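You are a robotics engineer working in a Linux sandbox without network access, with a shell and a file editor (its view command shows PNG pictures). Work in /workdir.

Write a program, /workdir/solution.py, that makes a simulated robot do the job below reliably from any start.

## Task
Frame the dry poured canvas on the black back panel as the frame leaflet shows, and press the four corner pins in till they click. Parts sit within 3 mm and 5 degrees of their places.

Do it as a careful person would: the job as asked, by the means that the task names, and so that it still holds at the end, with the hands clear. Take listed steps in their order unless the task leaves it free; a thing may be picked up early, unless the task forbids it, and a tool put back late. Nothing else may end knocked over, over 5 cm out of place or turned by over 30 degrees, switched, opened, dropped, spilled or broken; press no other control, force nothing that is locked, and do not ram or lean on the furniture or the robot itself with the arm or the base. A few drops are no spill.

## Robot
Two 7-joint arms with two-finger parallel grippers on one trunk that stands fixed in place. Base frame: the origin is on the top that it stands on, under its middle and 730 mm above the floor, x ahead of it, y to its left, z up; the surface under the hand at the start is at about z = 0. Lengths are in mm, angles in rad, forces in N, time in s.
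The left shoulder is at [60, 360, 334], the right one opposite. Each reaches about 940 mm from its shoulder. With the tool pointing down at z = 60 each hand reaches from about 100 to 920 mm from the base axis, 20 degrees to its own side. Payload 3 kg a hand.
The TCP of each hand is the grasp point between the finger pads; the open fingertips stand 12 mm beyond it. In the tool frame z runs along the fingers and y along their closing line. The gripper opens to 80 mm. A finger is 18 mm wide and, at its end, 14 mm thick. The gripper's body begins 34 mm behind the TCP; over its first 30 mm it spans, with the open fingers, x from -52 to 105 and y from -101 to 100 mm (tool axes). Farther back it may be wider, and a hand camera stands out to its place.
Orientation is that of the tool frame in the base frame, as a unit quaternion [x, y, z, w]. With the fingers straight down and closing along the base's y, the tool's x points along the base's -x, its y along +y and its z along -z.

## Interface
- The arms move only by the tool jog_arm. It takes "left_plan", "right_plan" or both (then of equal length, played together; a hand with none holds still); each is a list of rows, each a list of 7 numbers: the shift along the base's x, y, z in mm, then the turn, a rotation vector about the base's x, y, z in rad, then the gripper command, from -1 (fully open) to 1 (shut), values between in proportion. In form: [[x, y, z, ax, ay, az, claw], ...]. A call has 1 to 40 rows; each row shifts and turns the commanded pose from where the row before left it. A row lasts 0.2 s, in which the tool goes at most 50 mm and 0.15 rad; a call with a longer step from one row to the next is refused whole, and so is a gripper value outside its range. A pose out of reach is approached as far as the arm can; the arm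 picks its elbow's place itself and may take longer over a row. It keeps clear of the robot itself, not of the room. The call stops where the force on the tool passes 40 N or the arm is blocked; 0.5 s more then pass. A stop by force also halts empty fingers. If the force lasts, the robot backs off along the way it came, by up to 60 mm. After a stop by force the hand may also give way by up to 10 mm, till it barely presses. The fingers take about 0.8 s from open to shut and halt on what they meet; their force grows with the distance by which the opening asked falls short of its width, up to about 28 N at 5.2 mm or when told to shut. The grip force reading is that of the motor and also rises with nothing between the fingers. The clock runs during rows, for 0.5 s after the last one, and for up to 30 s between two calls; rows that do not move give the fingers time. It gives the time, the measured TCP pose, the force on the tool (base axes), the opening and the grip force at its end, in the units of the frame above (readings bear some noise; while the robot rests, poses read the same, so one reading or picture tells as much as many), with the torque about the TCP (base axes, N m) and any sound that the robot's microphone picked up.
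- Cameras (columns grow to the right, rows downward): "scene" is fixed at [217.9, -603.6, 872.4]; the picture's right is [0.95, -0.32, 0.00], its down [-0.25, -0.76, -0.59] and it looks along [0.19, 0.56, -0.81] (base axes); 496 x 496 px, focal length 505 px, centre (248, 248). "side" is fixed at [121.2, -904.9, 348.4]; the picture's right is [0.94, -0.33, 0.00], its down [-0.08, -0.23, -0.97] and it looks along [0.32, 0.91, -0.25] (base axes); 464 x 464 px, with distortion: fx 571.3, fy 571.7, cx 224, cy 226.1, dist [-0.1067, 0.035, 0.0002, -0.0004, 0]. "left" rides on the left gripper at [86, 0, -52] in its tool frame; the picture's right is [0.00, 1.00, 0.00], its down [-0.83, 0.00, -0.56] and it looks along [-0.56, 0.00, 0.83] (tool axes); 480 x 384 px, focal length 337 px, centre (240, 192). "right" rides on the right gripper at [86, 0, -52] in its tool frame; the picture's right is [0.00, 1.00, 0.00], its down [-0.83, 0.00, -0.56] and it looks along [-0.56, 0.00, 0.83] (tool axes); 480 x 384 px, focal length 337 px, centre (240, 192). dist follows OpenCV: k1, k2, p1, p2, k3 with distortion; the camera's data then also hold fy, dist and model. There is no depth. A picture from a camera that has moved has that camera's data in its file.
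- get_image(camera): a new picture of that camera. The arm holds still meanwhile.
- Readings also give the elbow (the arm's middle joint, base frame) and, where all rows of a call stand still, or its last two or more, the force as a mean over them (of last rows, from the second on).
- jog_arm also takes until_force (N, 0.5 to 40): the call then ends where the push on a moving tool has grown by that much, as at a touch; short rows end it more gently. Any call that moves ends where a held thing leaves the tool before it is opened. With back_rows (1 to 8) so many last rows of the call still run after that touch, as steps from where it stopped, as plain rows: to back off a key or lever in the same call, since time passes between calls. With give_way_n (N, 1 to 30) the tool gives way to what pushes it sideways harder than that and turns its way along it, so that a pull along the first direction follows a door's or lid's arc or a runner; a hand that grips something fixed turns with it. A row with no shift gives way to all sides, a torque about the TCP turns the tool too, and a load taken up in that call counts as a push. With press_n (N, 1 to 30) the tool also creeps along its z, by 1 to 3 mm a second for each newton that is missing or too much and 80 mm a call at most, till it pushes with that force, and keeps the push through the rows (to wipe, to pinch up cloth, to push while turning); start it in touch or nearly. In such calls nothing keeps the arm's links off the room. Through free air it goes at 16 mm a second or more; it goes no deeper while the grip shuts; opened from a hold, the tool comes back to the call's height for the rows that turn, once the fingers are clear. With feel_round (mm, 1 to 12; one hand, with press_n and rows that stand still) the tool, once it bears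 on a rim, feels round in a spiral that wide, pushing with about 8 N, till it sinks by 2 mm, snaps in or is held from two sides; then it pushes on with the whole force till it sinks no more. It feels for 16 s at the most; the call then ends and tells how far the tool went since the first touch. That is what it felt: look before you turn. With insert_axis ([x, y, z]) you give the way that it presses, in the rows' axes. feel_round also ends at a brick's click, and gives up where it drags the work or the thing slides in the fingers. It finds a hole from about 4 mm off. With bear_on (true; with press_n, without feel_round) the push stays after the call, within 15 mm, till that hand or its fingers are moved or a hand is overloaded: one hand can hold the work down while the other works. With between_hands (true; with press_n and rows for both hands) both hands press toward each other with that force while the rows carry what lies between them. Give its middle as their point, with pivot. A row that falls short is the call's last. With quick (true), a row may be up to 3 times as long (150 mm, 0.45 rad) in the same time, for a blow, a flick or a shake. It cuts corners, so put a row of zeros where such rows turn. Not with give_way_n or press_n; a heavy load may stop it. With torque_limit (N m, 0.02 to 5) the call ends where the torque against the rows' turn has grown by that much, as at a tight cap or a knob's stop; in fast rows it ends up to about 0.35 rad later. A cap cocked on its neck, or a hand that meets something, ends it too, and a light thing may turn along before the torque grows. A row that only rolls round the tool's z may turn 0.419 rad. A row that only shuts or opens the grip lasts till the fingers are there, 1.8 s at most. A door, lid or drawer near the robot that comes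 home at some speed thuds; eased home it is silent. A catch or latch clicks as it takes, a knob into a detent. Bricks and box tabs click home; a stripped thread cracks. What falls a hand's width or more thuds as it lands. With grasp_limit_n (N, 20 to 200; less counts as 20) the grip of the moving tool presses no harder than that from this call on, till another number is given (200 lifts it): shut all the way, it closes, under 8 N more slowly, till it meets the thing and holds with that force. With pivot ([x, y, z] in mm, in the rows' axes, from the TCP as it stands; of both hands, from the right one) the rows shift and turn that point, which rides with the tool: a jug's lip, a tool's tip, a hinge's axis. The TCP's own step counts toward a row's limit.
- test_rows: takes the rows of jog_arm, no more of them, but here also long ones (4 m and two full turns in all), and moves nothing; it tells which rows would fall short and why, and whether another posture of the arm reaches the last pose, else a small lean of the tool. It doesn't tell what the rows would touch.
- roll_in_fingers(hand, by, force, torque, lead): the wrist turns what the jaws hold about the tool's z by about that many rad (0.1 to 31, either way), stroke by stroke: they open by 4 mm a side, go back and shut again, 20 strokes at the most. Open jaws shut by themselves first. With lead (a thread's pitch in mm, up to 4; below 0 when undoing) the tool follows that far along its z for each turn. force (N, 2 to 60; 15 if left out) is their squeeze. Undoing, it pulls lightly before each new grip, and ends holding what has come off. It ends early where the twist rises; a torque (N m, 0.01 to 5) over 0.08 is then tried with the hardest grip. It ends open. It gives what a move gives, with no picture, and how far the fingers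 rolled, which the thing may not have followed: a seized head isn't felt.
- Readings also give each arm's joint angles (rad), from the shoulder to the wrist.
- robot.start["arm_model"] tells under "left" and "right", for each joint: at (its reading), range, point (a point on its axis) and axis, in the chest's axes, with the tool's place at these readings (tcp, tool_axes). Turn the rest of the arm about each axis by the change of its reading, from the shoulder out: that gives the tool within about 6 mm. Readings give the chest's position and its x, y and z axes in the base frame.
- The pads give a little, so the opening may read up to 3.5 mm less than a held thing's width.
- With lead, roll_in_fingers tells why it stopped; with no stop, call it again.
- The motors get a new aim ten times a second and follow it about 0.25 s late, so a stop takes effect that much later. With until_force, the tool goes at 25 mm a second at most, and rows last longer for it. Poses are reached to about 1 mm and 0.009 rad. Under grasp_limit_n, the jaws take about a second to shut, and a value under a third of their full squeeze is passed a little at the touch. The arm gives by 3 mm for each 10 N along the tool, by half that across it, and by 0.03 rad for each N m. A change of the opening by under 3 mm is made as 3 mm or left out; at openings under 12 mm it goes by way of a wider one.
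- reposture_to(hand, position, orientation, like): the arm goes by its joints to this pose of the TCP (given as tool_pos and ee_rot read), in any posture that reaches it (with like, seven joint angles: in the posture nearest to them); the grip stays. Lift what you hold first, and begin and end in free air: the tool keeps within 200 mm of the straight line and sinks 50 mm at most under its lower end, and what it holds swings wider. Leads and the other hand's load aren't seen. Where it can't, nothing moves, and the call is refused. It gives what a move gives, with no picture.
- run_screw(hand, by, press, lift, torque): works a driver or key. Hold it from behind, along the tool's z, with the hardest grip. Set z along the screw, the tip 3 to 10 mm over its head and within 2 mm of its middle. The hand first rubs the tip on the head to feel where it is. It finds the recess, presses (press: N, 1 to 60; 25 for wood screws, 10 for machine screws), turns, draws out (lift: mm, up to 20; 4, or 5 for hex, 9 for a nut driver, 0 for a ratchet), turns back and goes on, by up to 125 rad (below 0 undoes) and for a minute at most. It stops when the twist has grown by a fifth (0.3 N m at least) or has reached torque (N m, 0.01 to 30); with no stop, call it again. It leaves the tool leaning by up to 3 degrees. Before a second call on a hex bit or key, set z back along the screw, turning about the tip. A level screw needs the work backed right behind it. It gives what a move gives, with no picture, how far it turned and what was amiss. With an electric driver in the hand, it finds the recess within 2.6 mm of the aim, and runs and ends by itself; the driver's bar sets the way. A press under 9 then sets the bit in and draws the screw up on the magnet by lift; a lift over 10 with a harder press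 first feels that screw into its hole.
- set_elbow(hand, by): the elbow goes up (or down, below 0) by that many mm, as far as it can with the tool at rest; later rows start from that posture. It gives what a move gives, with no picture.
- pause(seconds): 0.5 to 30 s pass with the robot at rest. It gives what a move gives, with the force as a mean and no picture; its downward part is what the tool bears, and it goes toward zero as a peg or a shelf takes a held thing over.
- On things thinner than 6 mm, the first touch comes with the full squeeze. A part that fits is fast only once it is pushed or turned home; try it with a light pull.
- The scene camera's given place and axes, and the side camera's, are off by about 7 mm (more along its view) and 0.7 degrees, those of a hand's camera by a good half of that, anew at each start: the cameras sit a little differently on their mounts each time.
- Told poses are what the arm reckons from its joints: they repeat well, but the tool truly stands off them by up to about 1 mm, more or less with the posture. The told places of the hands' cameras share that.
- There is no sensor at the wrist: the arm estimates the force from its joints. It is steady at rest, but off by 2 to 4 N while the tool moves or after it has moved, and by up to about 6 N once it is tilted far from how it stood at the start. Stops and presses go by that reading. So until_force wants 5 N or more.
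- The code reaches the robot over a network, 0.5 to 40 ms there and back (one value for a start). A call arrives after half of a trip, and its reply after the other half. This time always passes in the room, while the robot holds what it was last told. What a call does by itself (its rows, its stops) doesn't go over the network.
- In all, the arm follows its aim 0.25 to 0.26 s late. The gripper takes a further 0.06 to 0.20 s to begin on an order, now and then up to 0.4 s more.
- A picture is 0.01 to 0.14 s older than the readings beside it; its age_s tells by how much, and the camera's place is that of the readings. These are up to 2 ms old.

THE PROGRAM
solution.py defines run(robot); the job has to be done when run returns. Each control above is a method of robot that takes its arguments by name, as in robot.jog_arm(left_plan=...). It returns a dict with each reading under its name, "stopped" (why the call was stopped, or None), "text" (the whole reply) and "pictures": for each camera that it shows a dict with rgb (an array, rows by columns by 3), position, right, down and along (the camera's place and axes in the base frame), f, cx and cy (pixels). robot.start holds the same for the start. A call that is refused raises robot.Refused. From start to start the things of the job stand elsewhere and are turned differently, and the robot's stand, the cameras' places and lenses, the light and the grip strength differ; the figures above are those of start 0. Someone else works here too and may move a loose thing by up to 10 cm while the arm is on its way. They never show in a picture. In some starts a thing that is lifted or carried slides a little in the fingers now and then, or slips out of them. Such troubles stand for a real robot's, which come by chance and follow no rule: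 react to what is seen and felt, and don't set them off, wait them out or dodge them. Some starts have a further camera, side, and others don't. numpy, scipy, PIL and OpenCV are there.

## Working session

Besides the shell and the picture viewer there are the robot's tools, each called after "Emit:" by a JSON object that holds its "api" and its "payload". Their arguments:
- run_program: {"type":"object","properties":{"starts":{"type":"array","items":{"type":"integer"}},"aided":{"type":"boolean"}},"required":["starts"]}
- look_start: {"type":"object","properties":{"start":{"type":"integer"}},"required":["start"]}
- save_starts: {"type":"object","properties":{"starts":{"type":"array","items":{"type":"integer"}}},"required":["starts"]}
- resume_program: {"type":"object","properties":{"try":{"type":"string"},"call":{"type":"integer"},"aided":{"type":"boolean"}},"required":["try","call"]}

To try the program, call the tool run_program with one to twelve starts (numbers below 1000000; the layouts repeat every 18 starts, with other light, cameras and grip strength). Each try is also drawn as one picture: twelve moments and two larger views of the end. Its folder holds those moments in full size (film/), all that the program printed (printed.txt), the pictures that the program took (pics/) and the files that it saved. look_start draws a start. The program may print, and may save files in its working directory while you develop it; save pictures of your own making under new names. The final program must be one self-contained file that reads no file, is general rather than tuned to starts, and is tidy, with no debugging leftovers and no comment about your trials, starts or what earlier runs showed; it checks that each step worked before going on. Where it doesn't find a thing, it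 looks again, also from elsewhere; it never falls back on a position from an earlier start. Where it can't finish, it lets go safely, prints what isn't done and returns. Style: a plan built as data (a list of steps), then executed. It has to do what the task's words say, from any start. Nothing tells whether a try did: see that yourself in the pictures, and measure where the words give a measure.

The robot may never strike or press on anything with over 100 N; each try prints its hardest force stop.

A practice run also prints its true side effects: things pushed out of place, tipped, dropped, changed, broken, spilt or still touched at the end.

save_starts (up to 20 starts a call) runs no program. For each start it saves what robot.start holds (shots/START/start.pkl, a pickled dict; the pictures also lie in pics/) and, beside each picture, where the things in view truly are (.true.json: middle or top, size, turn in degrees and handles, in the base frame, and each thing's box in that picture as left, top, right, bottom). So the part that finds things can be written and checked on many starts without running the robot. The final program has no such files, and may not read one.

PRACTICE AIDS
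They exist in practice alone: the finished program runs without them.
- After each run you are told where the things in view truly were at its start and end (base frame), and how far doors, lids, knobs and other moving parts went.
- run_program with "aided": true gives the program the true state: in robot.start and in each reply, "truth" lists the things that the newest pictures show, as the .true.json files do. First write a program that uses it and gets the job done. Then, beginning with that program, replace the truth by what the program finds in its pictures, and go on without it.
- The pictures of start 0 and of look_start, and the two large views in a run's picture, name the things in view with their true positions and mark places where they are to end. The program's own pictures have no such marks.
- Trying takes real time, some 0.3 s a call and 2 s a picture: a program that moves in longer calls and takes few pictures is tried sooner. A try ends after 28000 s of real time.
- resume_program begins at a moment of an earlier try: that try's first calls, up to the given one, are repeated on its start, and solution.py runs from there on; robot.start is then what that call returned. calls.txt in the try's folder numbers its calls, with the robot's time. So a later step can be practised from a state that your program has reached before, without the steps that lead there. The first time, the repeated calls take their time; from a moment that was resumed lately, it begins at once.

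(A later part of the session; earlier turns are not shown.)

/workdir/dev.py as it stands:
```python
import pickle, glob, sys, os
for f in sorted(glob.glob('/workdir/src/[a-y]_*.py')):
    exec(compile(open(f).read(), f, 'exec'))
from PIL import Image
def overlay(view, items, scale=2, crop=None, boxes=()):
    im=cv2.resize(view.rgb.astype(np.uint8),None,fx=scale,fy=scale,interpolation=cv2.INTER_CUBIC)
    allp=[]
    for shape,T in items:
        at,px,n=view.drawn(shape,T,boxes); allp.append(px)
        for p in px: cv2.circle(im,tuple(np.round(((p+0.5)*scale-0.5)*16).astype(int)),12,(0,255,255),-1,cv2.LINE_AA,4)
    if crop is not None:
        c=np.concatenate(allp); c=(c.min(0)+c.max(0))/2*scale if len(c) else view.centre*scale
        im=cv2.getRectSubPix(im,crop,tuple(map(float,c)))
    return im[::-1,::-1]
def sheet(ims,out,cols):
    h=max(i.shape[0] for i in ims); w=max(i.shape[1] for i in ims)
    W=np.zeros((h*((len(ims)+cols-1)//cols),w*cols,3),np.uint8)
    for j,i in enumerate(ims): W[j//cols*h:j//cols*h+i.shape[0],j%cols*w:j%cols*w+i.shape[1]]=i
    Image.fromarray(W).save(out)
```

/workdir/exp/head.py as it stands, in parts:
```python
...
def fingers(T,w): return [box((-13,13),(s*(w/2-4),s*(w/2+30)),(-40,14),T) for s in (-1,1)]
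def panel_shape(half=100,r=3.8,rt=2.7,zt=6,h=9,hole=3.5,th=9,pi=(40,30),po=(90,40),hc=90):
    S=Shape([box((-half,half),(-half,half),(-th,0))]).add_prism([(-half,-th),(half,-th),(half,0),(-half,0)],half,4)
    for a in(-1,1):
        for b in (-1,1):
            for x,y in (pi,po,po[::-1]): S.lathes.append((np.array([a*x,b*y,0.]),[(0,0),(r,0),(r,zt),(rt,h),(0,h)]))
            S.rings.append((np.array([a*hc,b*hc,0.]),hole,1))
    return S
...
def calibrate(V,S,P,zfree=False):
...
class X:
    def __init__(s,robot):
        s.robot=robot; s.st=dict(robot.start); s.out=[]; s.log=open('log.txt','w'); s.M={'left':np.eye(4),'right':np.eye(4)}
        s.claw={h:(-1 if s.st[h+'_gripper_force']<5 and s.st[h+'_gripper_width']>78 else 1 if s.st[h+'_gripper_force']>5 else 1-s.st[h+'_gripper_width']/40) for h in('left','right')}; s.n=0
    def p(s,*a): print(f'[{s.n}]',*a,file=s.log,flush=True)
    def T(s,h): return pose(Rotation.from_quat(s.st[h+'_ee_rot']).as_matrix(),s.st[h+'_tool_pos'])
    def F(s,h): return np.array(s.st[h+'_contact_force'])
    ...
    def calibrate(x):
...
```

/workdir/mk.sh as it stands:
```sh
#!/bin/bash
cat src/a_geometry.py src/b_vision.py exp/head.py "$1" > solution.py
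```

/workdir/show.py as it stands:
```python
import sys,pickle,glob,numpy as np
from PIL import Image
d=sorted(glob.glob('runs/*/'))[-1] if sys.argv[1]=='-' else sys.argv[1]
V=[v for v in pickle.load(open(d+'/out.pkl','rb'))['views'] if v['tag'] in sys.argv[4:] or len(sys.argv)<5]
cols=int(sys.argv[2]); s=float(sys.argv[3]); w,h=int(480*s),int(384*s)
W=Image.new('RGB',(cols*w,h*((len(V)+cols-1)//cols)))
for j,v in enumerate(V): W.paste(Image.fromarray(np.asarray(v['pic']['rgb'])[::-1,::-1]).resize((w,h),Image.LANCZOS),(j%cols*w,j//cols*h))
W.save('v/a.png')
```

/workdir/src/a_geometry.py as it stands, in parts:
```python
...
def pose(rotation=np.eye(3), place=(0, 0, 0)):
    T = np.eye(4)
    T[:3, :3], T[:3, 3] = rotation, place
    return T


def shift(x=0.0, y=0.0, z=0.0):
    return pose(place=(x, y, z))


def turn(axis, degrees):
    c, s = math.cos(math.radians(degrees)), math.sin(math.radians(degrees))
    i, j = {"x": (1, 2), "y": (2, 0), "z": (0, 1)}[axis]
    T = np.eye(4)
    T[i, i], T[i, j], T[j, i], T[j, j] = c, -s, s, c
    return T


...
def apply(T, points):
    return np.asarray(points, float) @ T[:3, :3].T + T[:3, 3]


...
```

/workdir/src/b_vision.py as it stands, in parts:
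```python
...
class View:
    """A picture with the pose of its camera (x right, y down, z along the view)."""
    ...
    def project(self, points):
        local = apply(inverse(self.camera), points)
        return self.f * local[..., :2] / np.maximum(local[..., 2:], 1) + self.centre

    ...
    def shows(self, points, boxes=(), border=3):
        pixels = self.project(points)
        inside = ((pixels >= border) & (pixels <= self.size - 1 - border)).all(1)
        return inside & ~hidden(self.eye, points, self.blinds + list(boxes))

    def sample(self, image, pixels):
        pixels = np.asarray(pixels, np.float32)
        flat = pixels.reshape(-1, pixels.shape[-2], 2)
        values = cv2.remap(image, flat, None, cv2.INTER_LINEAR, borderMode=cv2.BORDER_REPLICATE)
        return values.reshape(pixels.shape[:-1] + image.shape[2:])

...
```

Emit:
{"api": "resume_program", "payload": {"try": "runs/013_start14", "call": 189, "aided": true}}

```text
start 14: the program crashed; ended at 306 s after 65 calls; force stops 0; side effects: none; picture: runs/014_start14/film.png
truly, at the start (base frame, mm): canvas spacer middle [293.0, -232.0, 25.0], turned -90.0 degrees; canvas spacer middle [238.0, -232.0, 25.0], turned -90.0 degrees; dry poured canvas middle [413.0, -232.0, 51.0], turned -90.0 degrees; lower frame rail middle [353.0, 213.0, 29.0], turned 0.0 degrees; upper frame rail middle [353.0, 271.0, 29.0], turned 0.0 degrees; lower frame rail middle [353.0, 329.0, 29.0], turned 0.0 degrees; upper frame rail middle [335.0, 393.0, 29.0], turned -170.0 degrees; corner pin middle [504.0, 83.0, 12.0], turned 0.0 degrees; corner pin middle [498.0, 35.0, 15.0], turned 53.0 degrees; frame leaflet middle [651.0, 20.0, 133.0], turned -90.0 degrees; framing board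 middle [353.0, 48.0, 28.0], turned -90.0 degrees; back panel middle [353.0, 48.0, 21.0], turned -90.0 degrees; yellow paint shirt middle [369.0, 571.0, 36.0], its own corners (two of the hem, then the upper outer ends) [[373.0, 492.0, 5.0], [365.0, 564.0, 5.0], [467.0, 620.0, 5.0], [292.0, 516.0, 5.0]], the middle of its top edge [392.0, 655.0, 9.0], 20% lying open; laundry tray middle [378.0, 568.0, 25.0], turned 0.0 degrees
truly, at the end (base frame, mm): canvas spacer middle [392.0, 48.0, 34.0], turned -90.0 degrees; canvas spacer middle [314.0, 48.0, 34.0], turned -90.0 degrees; dry poured canvas middle [354.0, 48.0, 46.0], turned -90.0 degrees; lower frame rail middle [443.0, 48.0, 38.0], turned -90.0 degrees; upper frame rail middle [354.0, -44.0, 50.0], turned 0.0 degrees; lower frame rail middle [262.0, 48.0, 38.0], turned -91.0 degrees; upper frame rail middle [335.0, 393.0, 29.0], turned -170.0 degrees; corner pin middle [330.0, -76.0, 17.0], turned -51.0 degrees; corner pin middle [504.0, 83.0, 12.0], turned 0.0 degrees; corner pin middle [288.0, -78.0, 17.0], turned 10.0 degrees; corner pin middle [498.0, 36.0, 15.0], turned 56.0 degrees; framing board middle [353.0, 48.0, 28.0], turned -90.0 degrees; back panel middle [352.0, 48.0, 21.0], turned -90.0 degrees; yellow paint shirt middle [369.0, 571.0, 36.0], its own corners (two of the hem, then the upper outer ends) [[373.0, 492.0, 5.0], [365.0, 564.0, 5.0], [467.0, 620.0, 5.0], [292.0, 516.0, 5.0]], the middle of its top edge [392.0, 655.0, 9.0], 20% lying open; laundry tray middle [378.0, 568.0, 25.0], turned 0.0 degrees; folded purple paint shirt middle [339.0, -457.0, 31.0], turned -89.0 degrees
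Traceback (most recent call last):
  File "solution.py", line 446, in run
    x.pin(h,(498,36,15),(-90,-90),60)
    ~~~~~^^^^^^^^^^^^^^^^^^^^^^^^^^^^
  File "solution.py", line 427, in pin
    x.move(h,shift(z=-20)@goal,step=2,until_force=6,tag='in'); seen('down')
    ~~~~~~^^^^^^^^^^^^^^^^^^^^^^^^^^^^^^^^^^^^^^^^^^^^^^^^^^^
  File "solution.py", line 331, in move
    r=s.jog(**{h+'_plan':s.rows(h,Ts,step)},**k)
  File "solution.py", line 327, in jog
    s.n+=1; r=s.robot.jog_arm(**k); s.st.update(r); return r
              ~~~~~~~~~~~~~~~^^^^^
Refused: the rows must be a list of 1 to 40 entries
```

```bash
cd /workdir && d=$(ls -d runs/*/ | tail -1); echo $d; cat $d/log.txt | cut -c1-230 | grep -v "lifted\|^left_\|^right_\|still\|^chest\|joints allow"
```

```text
runs/014_start14/
[5] None right pos [349.8 363.1 143.5] err [  1.92 -29.48   7.03  -0.15  -1.36  -0.21] F [ 2.6 -0.1  0.8] Tq [0.01, 0.08, 0.01] w 79.9 0.1 None []
[7] None right pos [348.8 363.3 142.4] err [  0.04 -32.13  14.81   0.07  -1.36  -9.64] F [1.8 0.6 1.3] Tq [0.04, 0.06, 0.03] w 79.9 0.0 None []
[10] upper [-17.42 345.35  -9.48  -0.01   0.06  10.82] 0.8857677902621723
[11] above right pos [298.9 390.5  98.7] err [-15.98   1.33   8.29  -3.28  11.15 -27.08] F [1.8 1.7 2.9] Tq [0.05, -0.11, -0.08] w 40.0 0.0 stopped in row 2 (right hand): the arm was blocked; the commanded pose is now the measured
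[13] at right pos [298.6 390.4  99.2] err [-16.28   1.23  48.79  -3.28  11.15 -27.08] F [1.7 1.7 2.3] Tq [-0.02, -0.1, -0.13] w 40.0 0.0 stopped in row 1 (left hand): the arm was blocked (arm near the other arm); the commanded pos
[14] grip 0 right pos [298.6 390.4  99.2] err None F [1.7 1.7 2.3] Tq [-0.02, -0.09, -0.13] w 0.0 31.2 None []
[16] held [-49.69  18.    78.81  39.59 163.83  -1.59] [-49.9   17.69  79.59  39.79 163.27  -2.22] 0.8625954198473282
[17] over right pos [316.6 143.1 149.5] err [-0.77 -0.   -0.25  0.25  0.04 -0.15] F [3.1 0.1 1.6] Tq [0.2, 0.16, -0.03] w 0.0 30.5 None []
[18] panel [ 0.04  0.71 -0.02 -0.01  0.01  0.18] 0.4381443298969072 part [-0.26 -0.52 39.89  0.72  0.2  -0.59] 0.21875
[19] down right pos [317.5 144.7 115.6] err [ 1.01  0.34 -0.32  0.12 -0.01 -0.17] F [2.1 0.6 2.8] Tq [-0.07, 0.03, 0.11] w 0.0 30.7 None []
[21] {'name': 'upper frame rail', 'centre': [354.0, -44.0, 50.0], 'size': [200.0, 20.0, 34.0], 'yaw': -1.0, 'tilt': 4, 'foot_top_z': [27.0, 73.0]}
[22] grip 28 right pos [317.6 144.6 115.8] err None F [1.4 1.  2.9] Tq [-0.11, -0.07, 0.08] w 28.1 0.2 None []
[24] {'name': 'upper frame rail', 'centre': [354.0, -44.0, 50.0], 'size': [200.0, 20.0, 34.0], 'yaw': -1.0, 'tilt': 4, 'foot_top_z': [27.0, 73.0]}
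[30] pin {'name': 'corner pin', 'centre': [504.0, 83.0, 12.0], 'size': [15.0, 15.0, 49.0], 'yaw': 0.0, 'tilt': 65, 'foot_top_z': [-7.0, 31.0]} [0.06, 0.14, 0.1, 0.14] [502.51  81.53  14.35] [0.02 0.94 0.33]
[31] above right pos [502.8 100.9  59.1] err [-0.03 -0.23 -0.42 -0.36 -0.06  0.3 ] F [2.1 0.  2.2] Tq [0.08, 0.19, -0.18] w 28.1 0.1 None []
[33] at right pos [502.7 100.5  55.2] err [-0.13 -0.63 25.68 -0.1  -0.16  0.24] F [1.5 0.4 0.2] Tq [0.02, 0.15, -0.27] w 28.1 0.0 stopped in row 3 (right hand): the force on the tool changed by as much as was asked; the commanded 
[34] grip 0 right pos [502.9 100.3  55.2] err None F [ 2.   0.6 -0.2] Tq [0.0, 0.13, -0.27] w 0.0 30.8 None []
[36] held head [-17.97   0.14  27.65] [-17.35   0.64  28.03] tip [16.72  0.44 62.25] [17.63  0.21 62.33] 0.38181818181818183 centre [501.76  80.25 115.07] [504.0, 83.0, 12.0] 65 0.0
[37] over right pos [425.9 -70.4 115.9] err [-0.96  0.11 -0.2   0.02  0.33  0.13] F [3.  0.3 0.3] Tq [0.09, 0.01, 0.3] w 0.0 31.0 None []
[38] over head [-17.35   0.64  28.03] [-17.38   0.74  28.06] tip [17.63  0.21 62.33] [17.56  0.65 62.41] 0.07272727272727272 centre [440.93 -41.95  84.09] [498.0, 36.0, 15.0] 111 55.0
[39] in right pos [428.3 -70.5  91.6] err [ 1.44  0.01  0.5  -0.12  0.37  0.11] F [ 1.8 -1.1  2. ] Tq [-0.07, -0.13, 0.28] w 0.0 31.5 None []
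[40] down head [-17.35   0.64  28.03] [-21.61   1.39  26.45] tip [17.63  0.21 62.33] [ 9.85  1.54 64.02] 0.2653061224489796 centre [444.79 -38.14  63.97] [498.0, 36.0, 15.0] 111 55.0
[41] grip 26 right pos [428.2 -70.5  91.6] err None F [ 1.3 -0.8  1.7] Tq [-0.03, -0.13, 0.17] w 25.9 0.0 None []
[43] {'name': 'corner pin', 'centre': [498.0, 36.0, 15.0], 'size': [15.0, 15.0, 49.0], 'yaw': 55.0, 'tilt': 111, 'foot_top_z': [-3.0, 33.0]}
[46] touch right pos [442.8 -41.3  85. ] err [ 0.47  1.01 17.13  0.02 -0.26 -0.16] F [ 3.5 -1.8  5.1] Tq [0.2, 0.18, -0.12] w 0.0 30.6 stopped in row 12 (right hand): the force on the tool changed by as much as was asked; the comm
[46] t: 283.3
[47] {'name': 'corner pin', 'centre': [498.0, 36.0, 15.0], 'size': [15.0, 15.0, 49.0], 'yaw': 56.0, 'tilt': 111, 'foot_top_z': [-3.0, 33.0]}
[48] press right pos [444.1 -41.1  85. ] err [ 1.77  1.21 21.13  0.11 -0.2  -0.16] F [ 2.9 -2.1  4.8] Tq [0.02, 0.05, 0.09] w 0.0 30.9 stopped in row 8 (right hand): the force on the tool changed by as much as was asked; the comma
[48] t: 285.5
stops so far: 3
stopped in row 8 (right hand): the force on the tool changed by as much as was asked; the commanded pose now lies on the row's line, as far along as the tool got
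[49] {'name': 'corner pin', 'centre': [498.0, 36.0, 15.0], 'size': [15.0, 15.0, 49.0], 'yaw': 56.0, 'tilt': 111, 'foot_top_z': [-3.0, 33.0]}
[50] None right pos [439.7 -43.2 174.2] err [-2.63 -0.89 -1.67  0.08  0.31  0.26] F [ 1.3 -1.1  0.4] Tq [0.3, 0.08, 0.03] w 79.9 0.0 None []
[56] pin {'name': 'corner pin', 'centre': [498.0, 36.0, 15.0], 'size': [15.0, 15.0, 49.0], 'yaw': 56.0, 'tilt': 111, 'foot_top_z': [-3.0, 33.0]} [0.08, 0.24, 0.04, 0.78] [497.58  35.85  13.84] [ 0.83 -0.41 -0.38]
[57] above right pos [517.2  26.4 104. ] err [ -2.55   1.5   61.95  -7.28 -14.73  -1.1 ] F [0.9 1.2 0.8] Tq [0.03, -0.09, 0.07] w 28.4 0.1 stopped in row 7 (right hand): the arm was blocked (hand on something outside); the command
[59] at right pos [517.7  26.7 103.4] err [ -2.05   1.8   91.35  -7.1  -14.93  -0.96] F [1.2 1.  1.7] Tq [0.06, -0.26, 0.03] w 28.4 0.0 stopped in row 3 (right hand): the arm was blocked (hand on something outside); the commanded 
[60] grip 0 right pos [518.   26.9 103. ] err None F [1.  1.  1.9] Tq [-0.03, -0.37, 0.02] w 0.0 28.4 None []
[62] held head [-76.6   -1.8   61.93] [-73.27  -2.15  64.46] tip [-33.49  -2.5   85.21] [-30.9   -2.78  89.07] 0.2631578947368421 centre [493.83  37.09 113.8 ] [498.0, 36.0, 15.0] 111 56.0
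[63] over right pos [ 251.6 -102.6  133.2] err [37.59 18.79 55.   -4.27 14.38 -7.06] F [2.9 1.  0.6] Tq [-0.06, -0.11, 0.3] w 0.0 28.1 None []
[64] over head [-73.27  -2.15  64.46] [-73.27  -2.24  64.46] tip [-30.9   -2.78  89.07] [-30.9   -3.07  89.07] 0.02631578947368421 centre [308.65 -30.53 120.38] [330.0, -76.0, 17.0] 83 -51.0
```

```bash
cd /workdir
rm -f v/a.png; python3 show.py runs/007_start182 4 1 first survey
```

```text
(no output)
```

View /workdir/v/a.png

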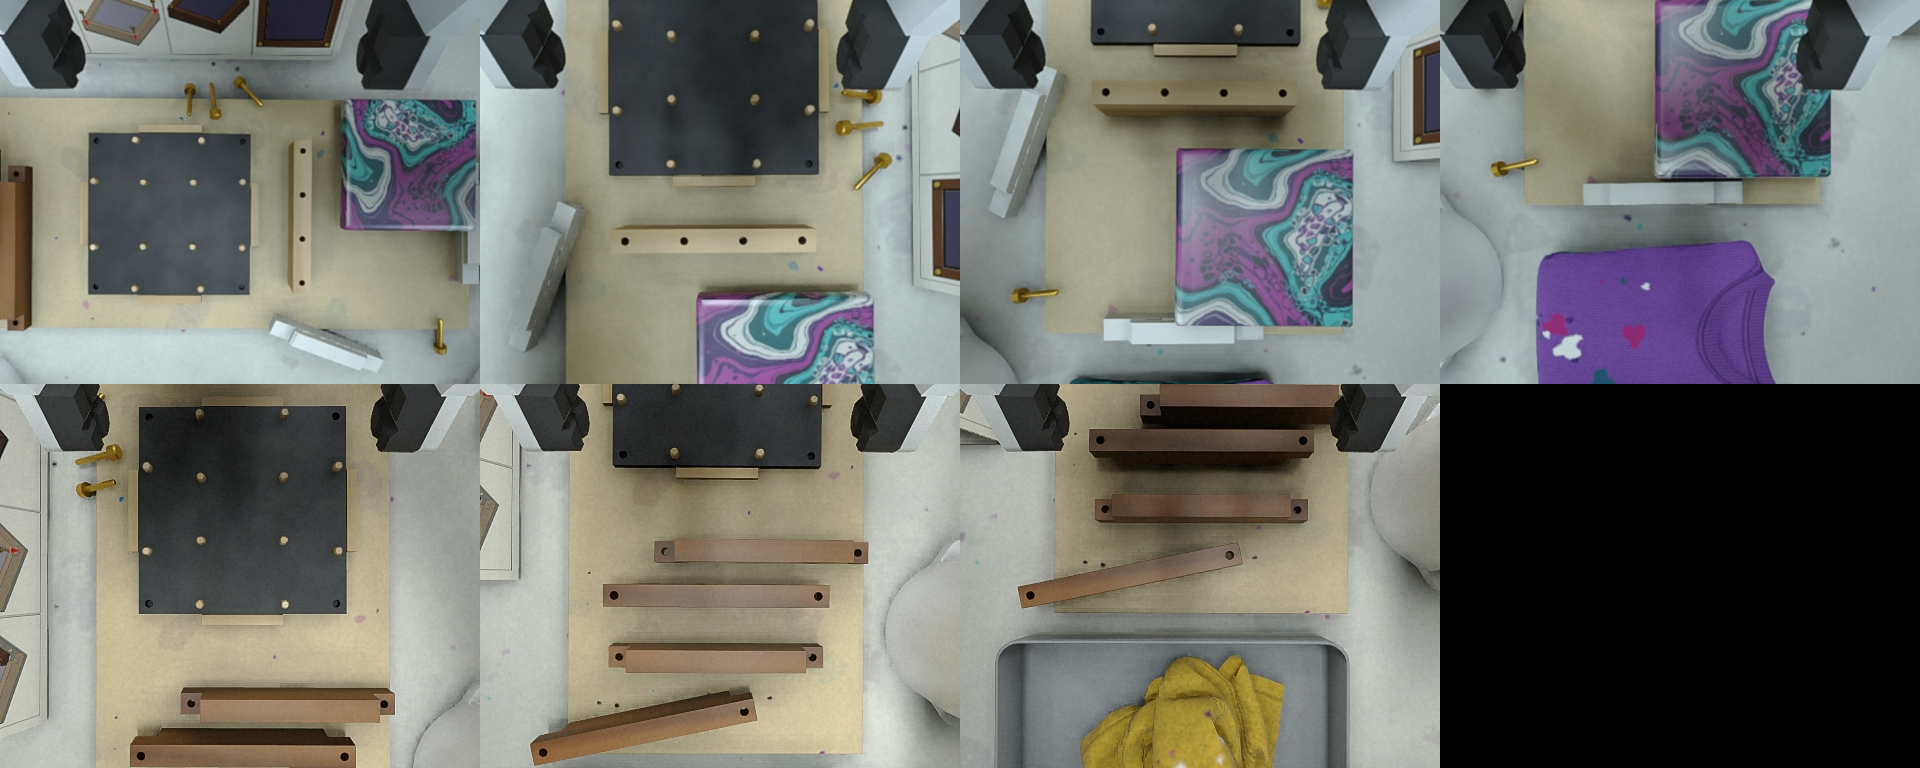

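```bash
cd /workdir && cat > /tmp/col.py <<'E'
exec(open('/workdir/dev.py').read()); exec(open('/workdir/exp/head.py').read())
import matplotlib
E
python3 -c "import matplotlib" 2>&1 | tail -1
cat > /tmp/col.py <<'E'
exec(open('/workdir/dev.py').read()); exec(open('/workdir/exp/head.py').read())
def load(run):
    D=pickle.load(open(run+'/out.pkl','rb')); V=[]
    for v in D['views']:
        h=v['hand']; s=v['state']; T=pose(Rotation.from_quat(s[h+'_ee_rot']).as_matrix(),s[h+'_tool_pos'])
        w=View(v['pic'],h,fingers(T,s[h+'_gripper_width'])); w.tool=T; w.tag=v['tag']; w.truth=v['truth']; w.state=s; V.append(w)
    return V
def uv(c): c=np.asarray(c,float)+3; return np.log(np.c_[c[:,0]/c[:,1],c[:,2]/c[:,1]])
for run in sorted(glob.glob('runs/007_*')):
    V=load(run); P=np.array([t['centre'] for t in V[0].truth if t['name'] in('back panel','framing board')][0]); P[2]=21
    M,P,res=calibrate([v for v in V if v.tag=='cal'],panel_shape(),shift(*P))
    for v in V: v.camera=v.told@M[v.hand]
    for h in ('right','left'):
        W=[v for v in V if v.hand==h]; C={}
        def add(k,pts,vs=W):
            for v in vs:
                p=pts[v.shows(pts)]
                if len(p): C.setdefault(k,[]).append(v.sample(v.rgb,v.project(p)[None])[0])
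        add('board',apply(P,[(x,y,-9) for x in(-130,-120,120,130) for y in range(-100,100,10)]))
        add('table',apply(P,[(x,y,-21) for x in(-175,-165) for y in range(-100,100,10)]))
        add('panel',apply(P,[(x,y,0) for x in(-60,0,60) for y in range(-60,60,10)]))
        for v in W:
          for t in v.truth:
            k={'canvas spacer':'sp','lower frame rail':'rail','upper frame rail':'rail','corner pin':'pin'}.get(t['name'])
            if k=='pin': add(k,np.array([t['centre']]),[v])
            elif k: add(k,apply(shift(*t['centre'])@turn('z',t['yaw']),[(x,0,t['size'][2]/2) for x in range(-45,46,10)]),[v])
        C={k:np.concatenate(c) for k,c in C.items()}; b=np.median(uv(C['board']),0)
        print(run[-3:],h[0],'board',b.round(2),' '.join(f"{k} {np.percentile(uv(c)-b,[10,50,90],axis=0).T.round(2).ravel()}".replace('  ',' ').replace('0.','.') for k,c in C.items() if k in('sp','rail','pin')),'table',np.median(uv(C['table'])-b,0).round(2))
E
python3 /tmp/col.py
```

```text
ModuleNotFoundError: No module named 'matplotlib'
180 r board [ 0.03 -0.28] sp [-.11 -.09 -.08 .24 .25 .26] rail [ .14 .29 .33 -.29 -.18 .01] pin [ .08 .11 .23 -1.65 -.59 -.44] table [-0.09  0.23]
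180 l board [ 0.1  -0.29] rail [ .12 .23 .31 -.25 -.08 .04] pin [-.03 .12 .15 -1.1 -.77 -.22] table [-0.09  0.22]
181 r board [ 0.08 -0.26] rail [ .15 .25 .29 -.37 -.27 -.04] pin [ .06 .1  .15 -1.04 -.51 -.2 ] sp [-.09 -.09 -.09 .17 .18 .18] table [-0.08  0.16]
181 l board [ 0.1  -0.26] pin [ .08 .1  .16 -.77 -.61 -.47] rail [ .08 .16 .22 -.22 -.11 .05] table [-0.09  0.16]
182 r board [ 0.01 -0.17] sp [-.1 -.09 -.08 .16 .18 .19] rail [ .22 .24 .28 -.25 -.21 -.19] pin [ .1  .13 .19 -.93 -.72 -.49] table [-0.09  0.16]
182 l board [ 0.06 -0.2 ] pin [ .11 .14 .2 -1.13 -.85 -.52] rail [ .1  .14 .2 -.12 -.02 .06] table [-0.08  0.16]
183 r board [ 0.11 -0.22] sp [-.1 -.09 -.09 .18 .19 .19] rail [ .12 .26 .3 -.3 -.18 .02] pin [ .04 .19 .27 -1.41 -.99 -.32] table [-0.09  0.17]
183 l board [ 0.1  -0.23] rail [ .1  .16 .24 -.23 -.07 .04] pin [-.01 .14 .19 -1.07 -.43 -.09] table [-0.09  0.16]
184 r board [ 0.03 -0.25] sp [-.1 -.09 -.09 .22 .23 .23] rail [ .16 .28 .32 -.26 -.16 .06] pin [ .06 .12 .29 -2.27 -.57 -.34] table [ 0.28 -0.13]
184 l board [ 0.05 -0.22] rail [ .11 .19 .27 -.17 -.05 .07] pin [ .05 .1  .18 -1.19 -.48 -.28] table [ 0.34 -0.32]
185 r board [ 0.12 -0.32] sp [-.09 -.09 -.08 .21 .23 .24] rail [ .13 .26 .34 -.27 -.16 .07] pin [ .09 .13 .19 -1.04 -.72 -.49] table [-0.08  0.22]
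185 l board [ 0.08 -0.3 ] rail [ .15 .22 .32 -.25 -.11 . ] pin [ .01 .12 .18 -1.13 -.67 -.08] sp [-.1 -.09 -.08 .21 .22 .23] table [-0.08  0.2 ]
188 r board [ 0.1  -0.23] sp [-.1 -.1 -.09 .17 .18 .19] rail [ .15 .21 .25 -.26 -.13 -.09] pin [ .09 .15 .23 -1.5 -.72 -.36] table [-0.09  0.17]
188 l board [ 0.08 -0.22] pin [ .03 .08 .18 -.8 -.41 -.17] rail [ .06 .13 .2 -.12 .02 .11] table [-0.09  0.16]
189 r board [ 0.01 -0.24] sp [-.09 -.08 -.08 .21 .22 .22] rail [ .28 .3  .35 -.38 -.22 -.18] pin [ .1  .13 .17 -.66 -.55 -.46] table [-0.08  0.2 ]
189 l board [ 0.04 -0.24] pin [ .04 .05 .06 -.33 -.28 -.28] rail [ .12 .2  .27 -.19 -.08 .03] sp [-.1 -.1 -.09 .19 .19 .2 ] table [-0.08  0.18]
190 r board [ 0.1  -0.28] sp [-.09 -.09 -.08 .2  .22 .23] rail [ .3  .35 .38 -.42 -.35 -.24] pin [ .06 .13 .24 -1.11 -.63 -.23] table [-0.08  0.21]
190 l board [ 0.14 -0.29] pin [ .05 .16 .24 -1.4 -1.07 -.29] rail [ .09 .17 .23 -.16 -.06 .03] table [-0.08  0.17]
192 r board [ 0.06 -0.24] sp [-.09 -.09 -.08 .2  .22 .23] rail [ .31 .33 .36 -.36 -.27 -.23] pin [ .08 .19 .27 -1.25 -.84 -.47] table [-0.08  0.2 ]
192 l board [ 0.1  -0.24] rail [ .12 .2  .29 -.21 -.07 .03] pin [ .16 .18 .32 -1.67 -1.05 -.75] table [-0.08  0.17]
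194 r board [ 0.09 -0.28] sp [-.09 -.09 -.08 .21 .21 .22] rail [ .25 .3  .34 -.38 -.2 -.16] pin [ .1  .15 .31 -1.44 -.77 -.5 ] table [-0.08  0.19]
194 l board [ 0.1  -0.25] pin [ .1  .14 .32 -1.47 -.9 -.5 ] rail [ .09 .17 .23 -.14 -.07 .04] table [-0.08  0.17]
197 r board [ 0.05 -0.27] rail [ .13 .23 .32 -.35 -.19 . ] pin [ .04 .1  .25 -.98 -.69 -.27] sp [-.1 -.09 -.08 .2  .21 .22] table [-0.08  0.19]
197 l board [ 0.09 -0.26] rail [ .11 .19 .31 -.33 -.08 .04] pin [-.01 .11 .22 -1.19 -.73 -.16] table [-0.08  0.18]
```

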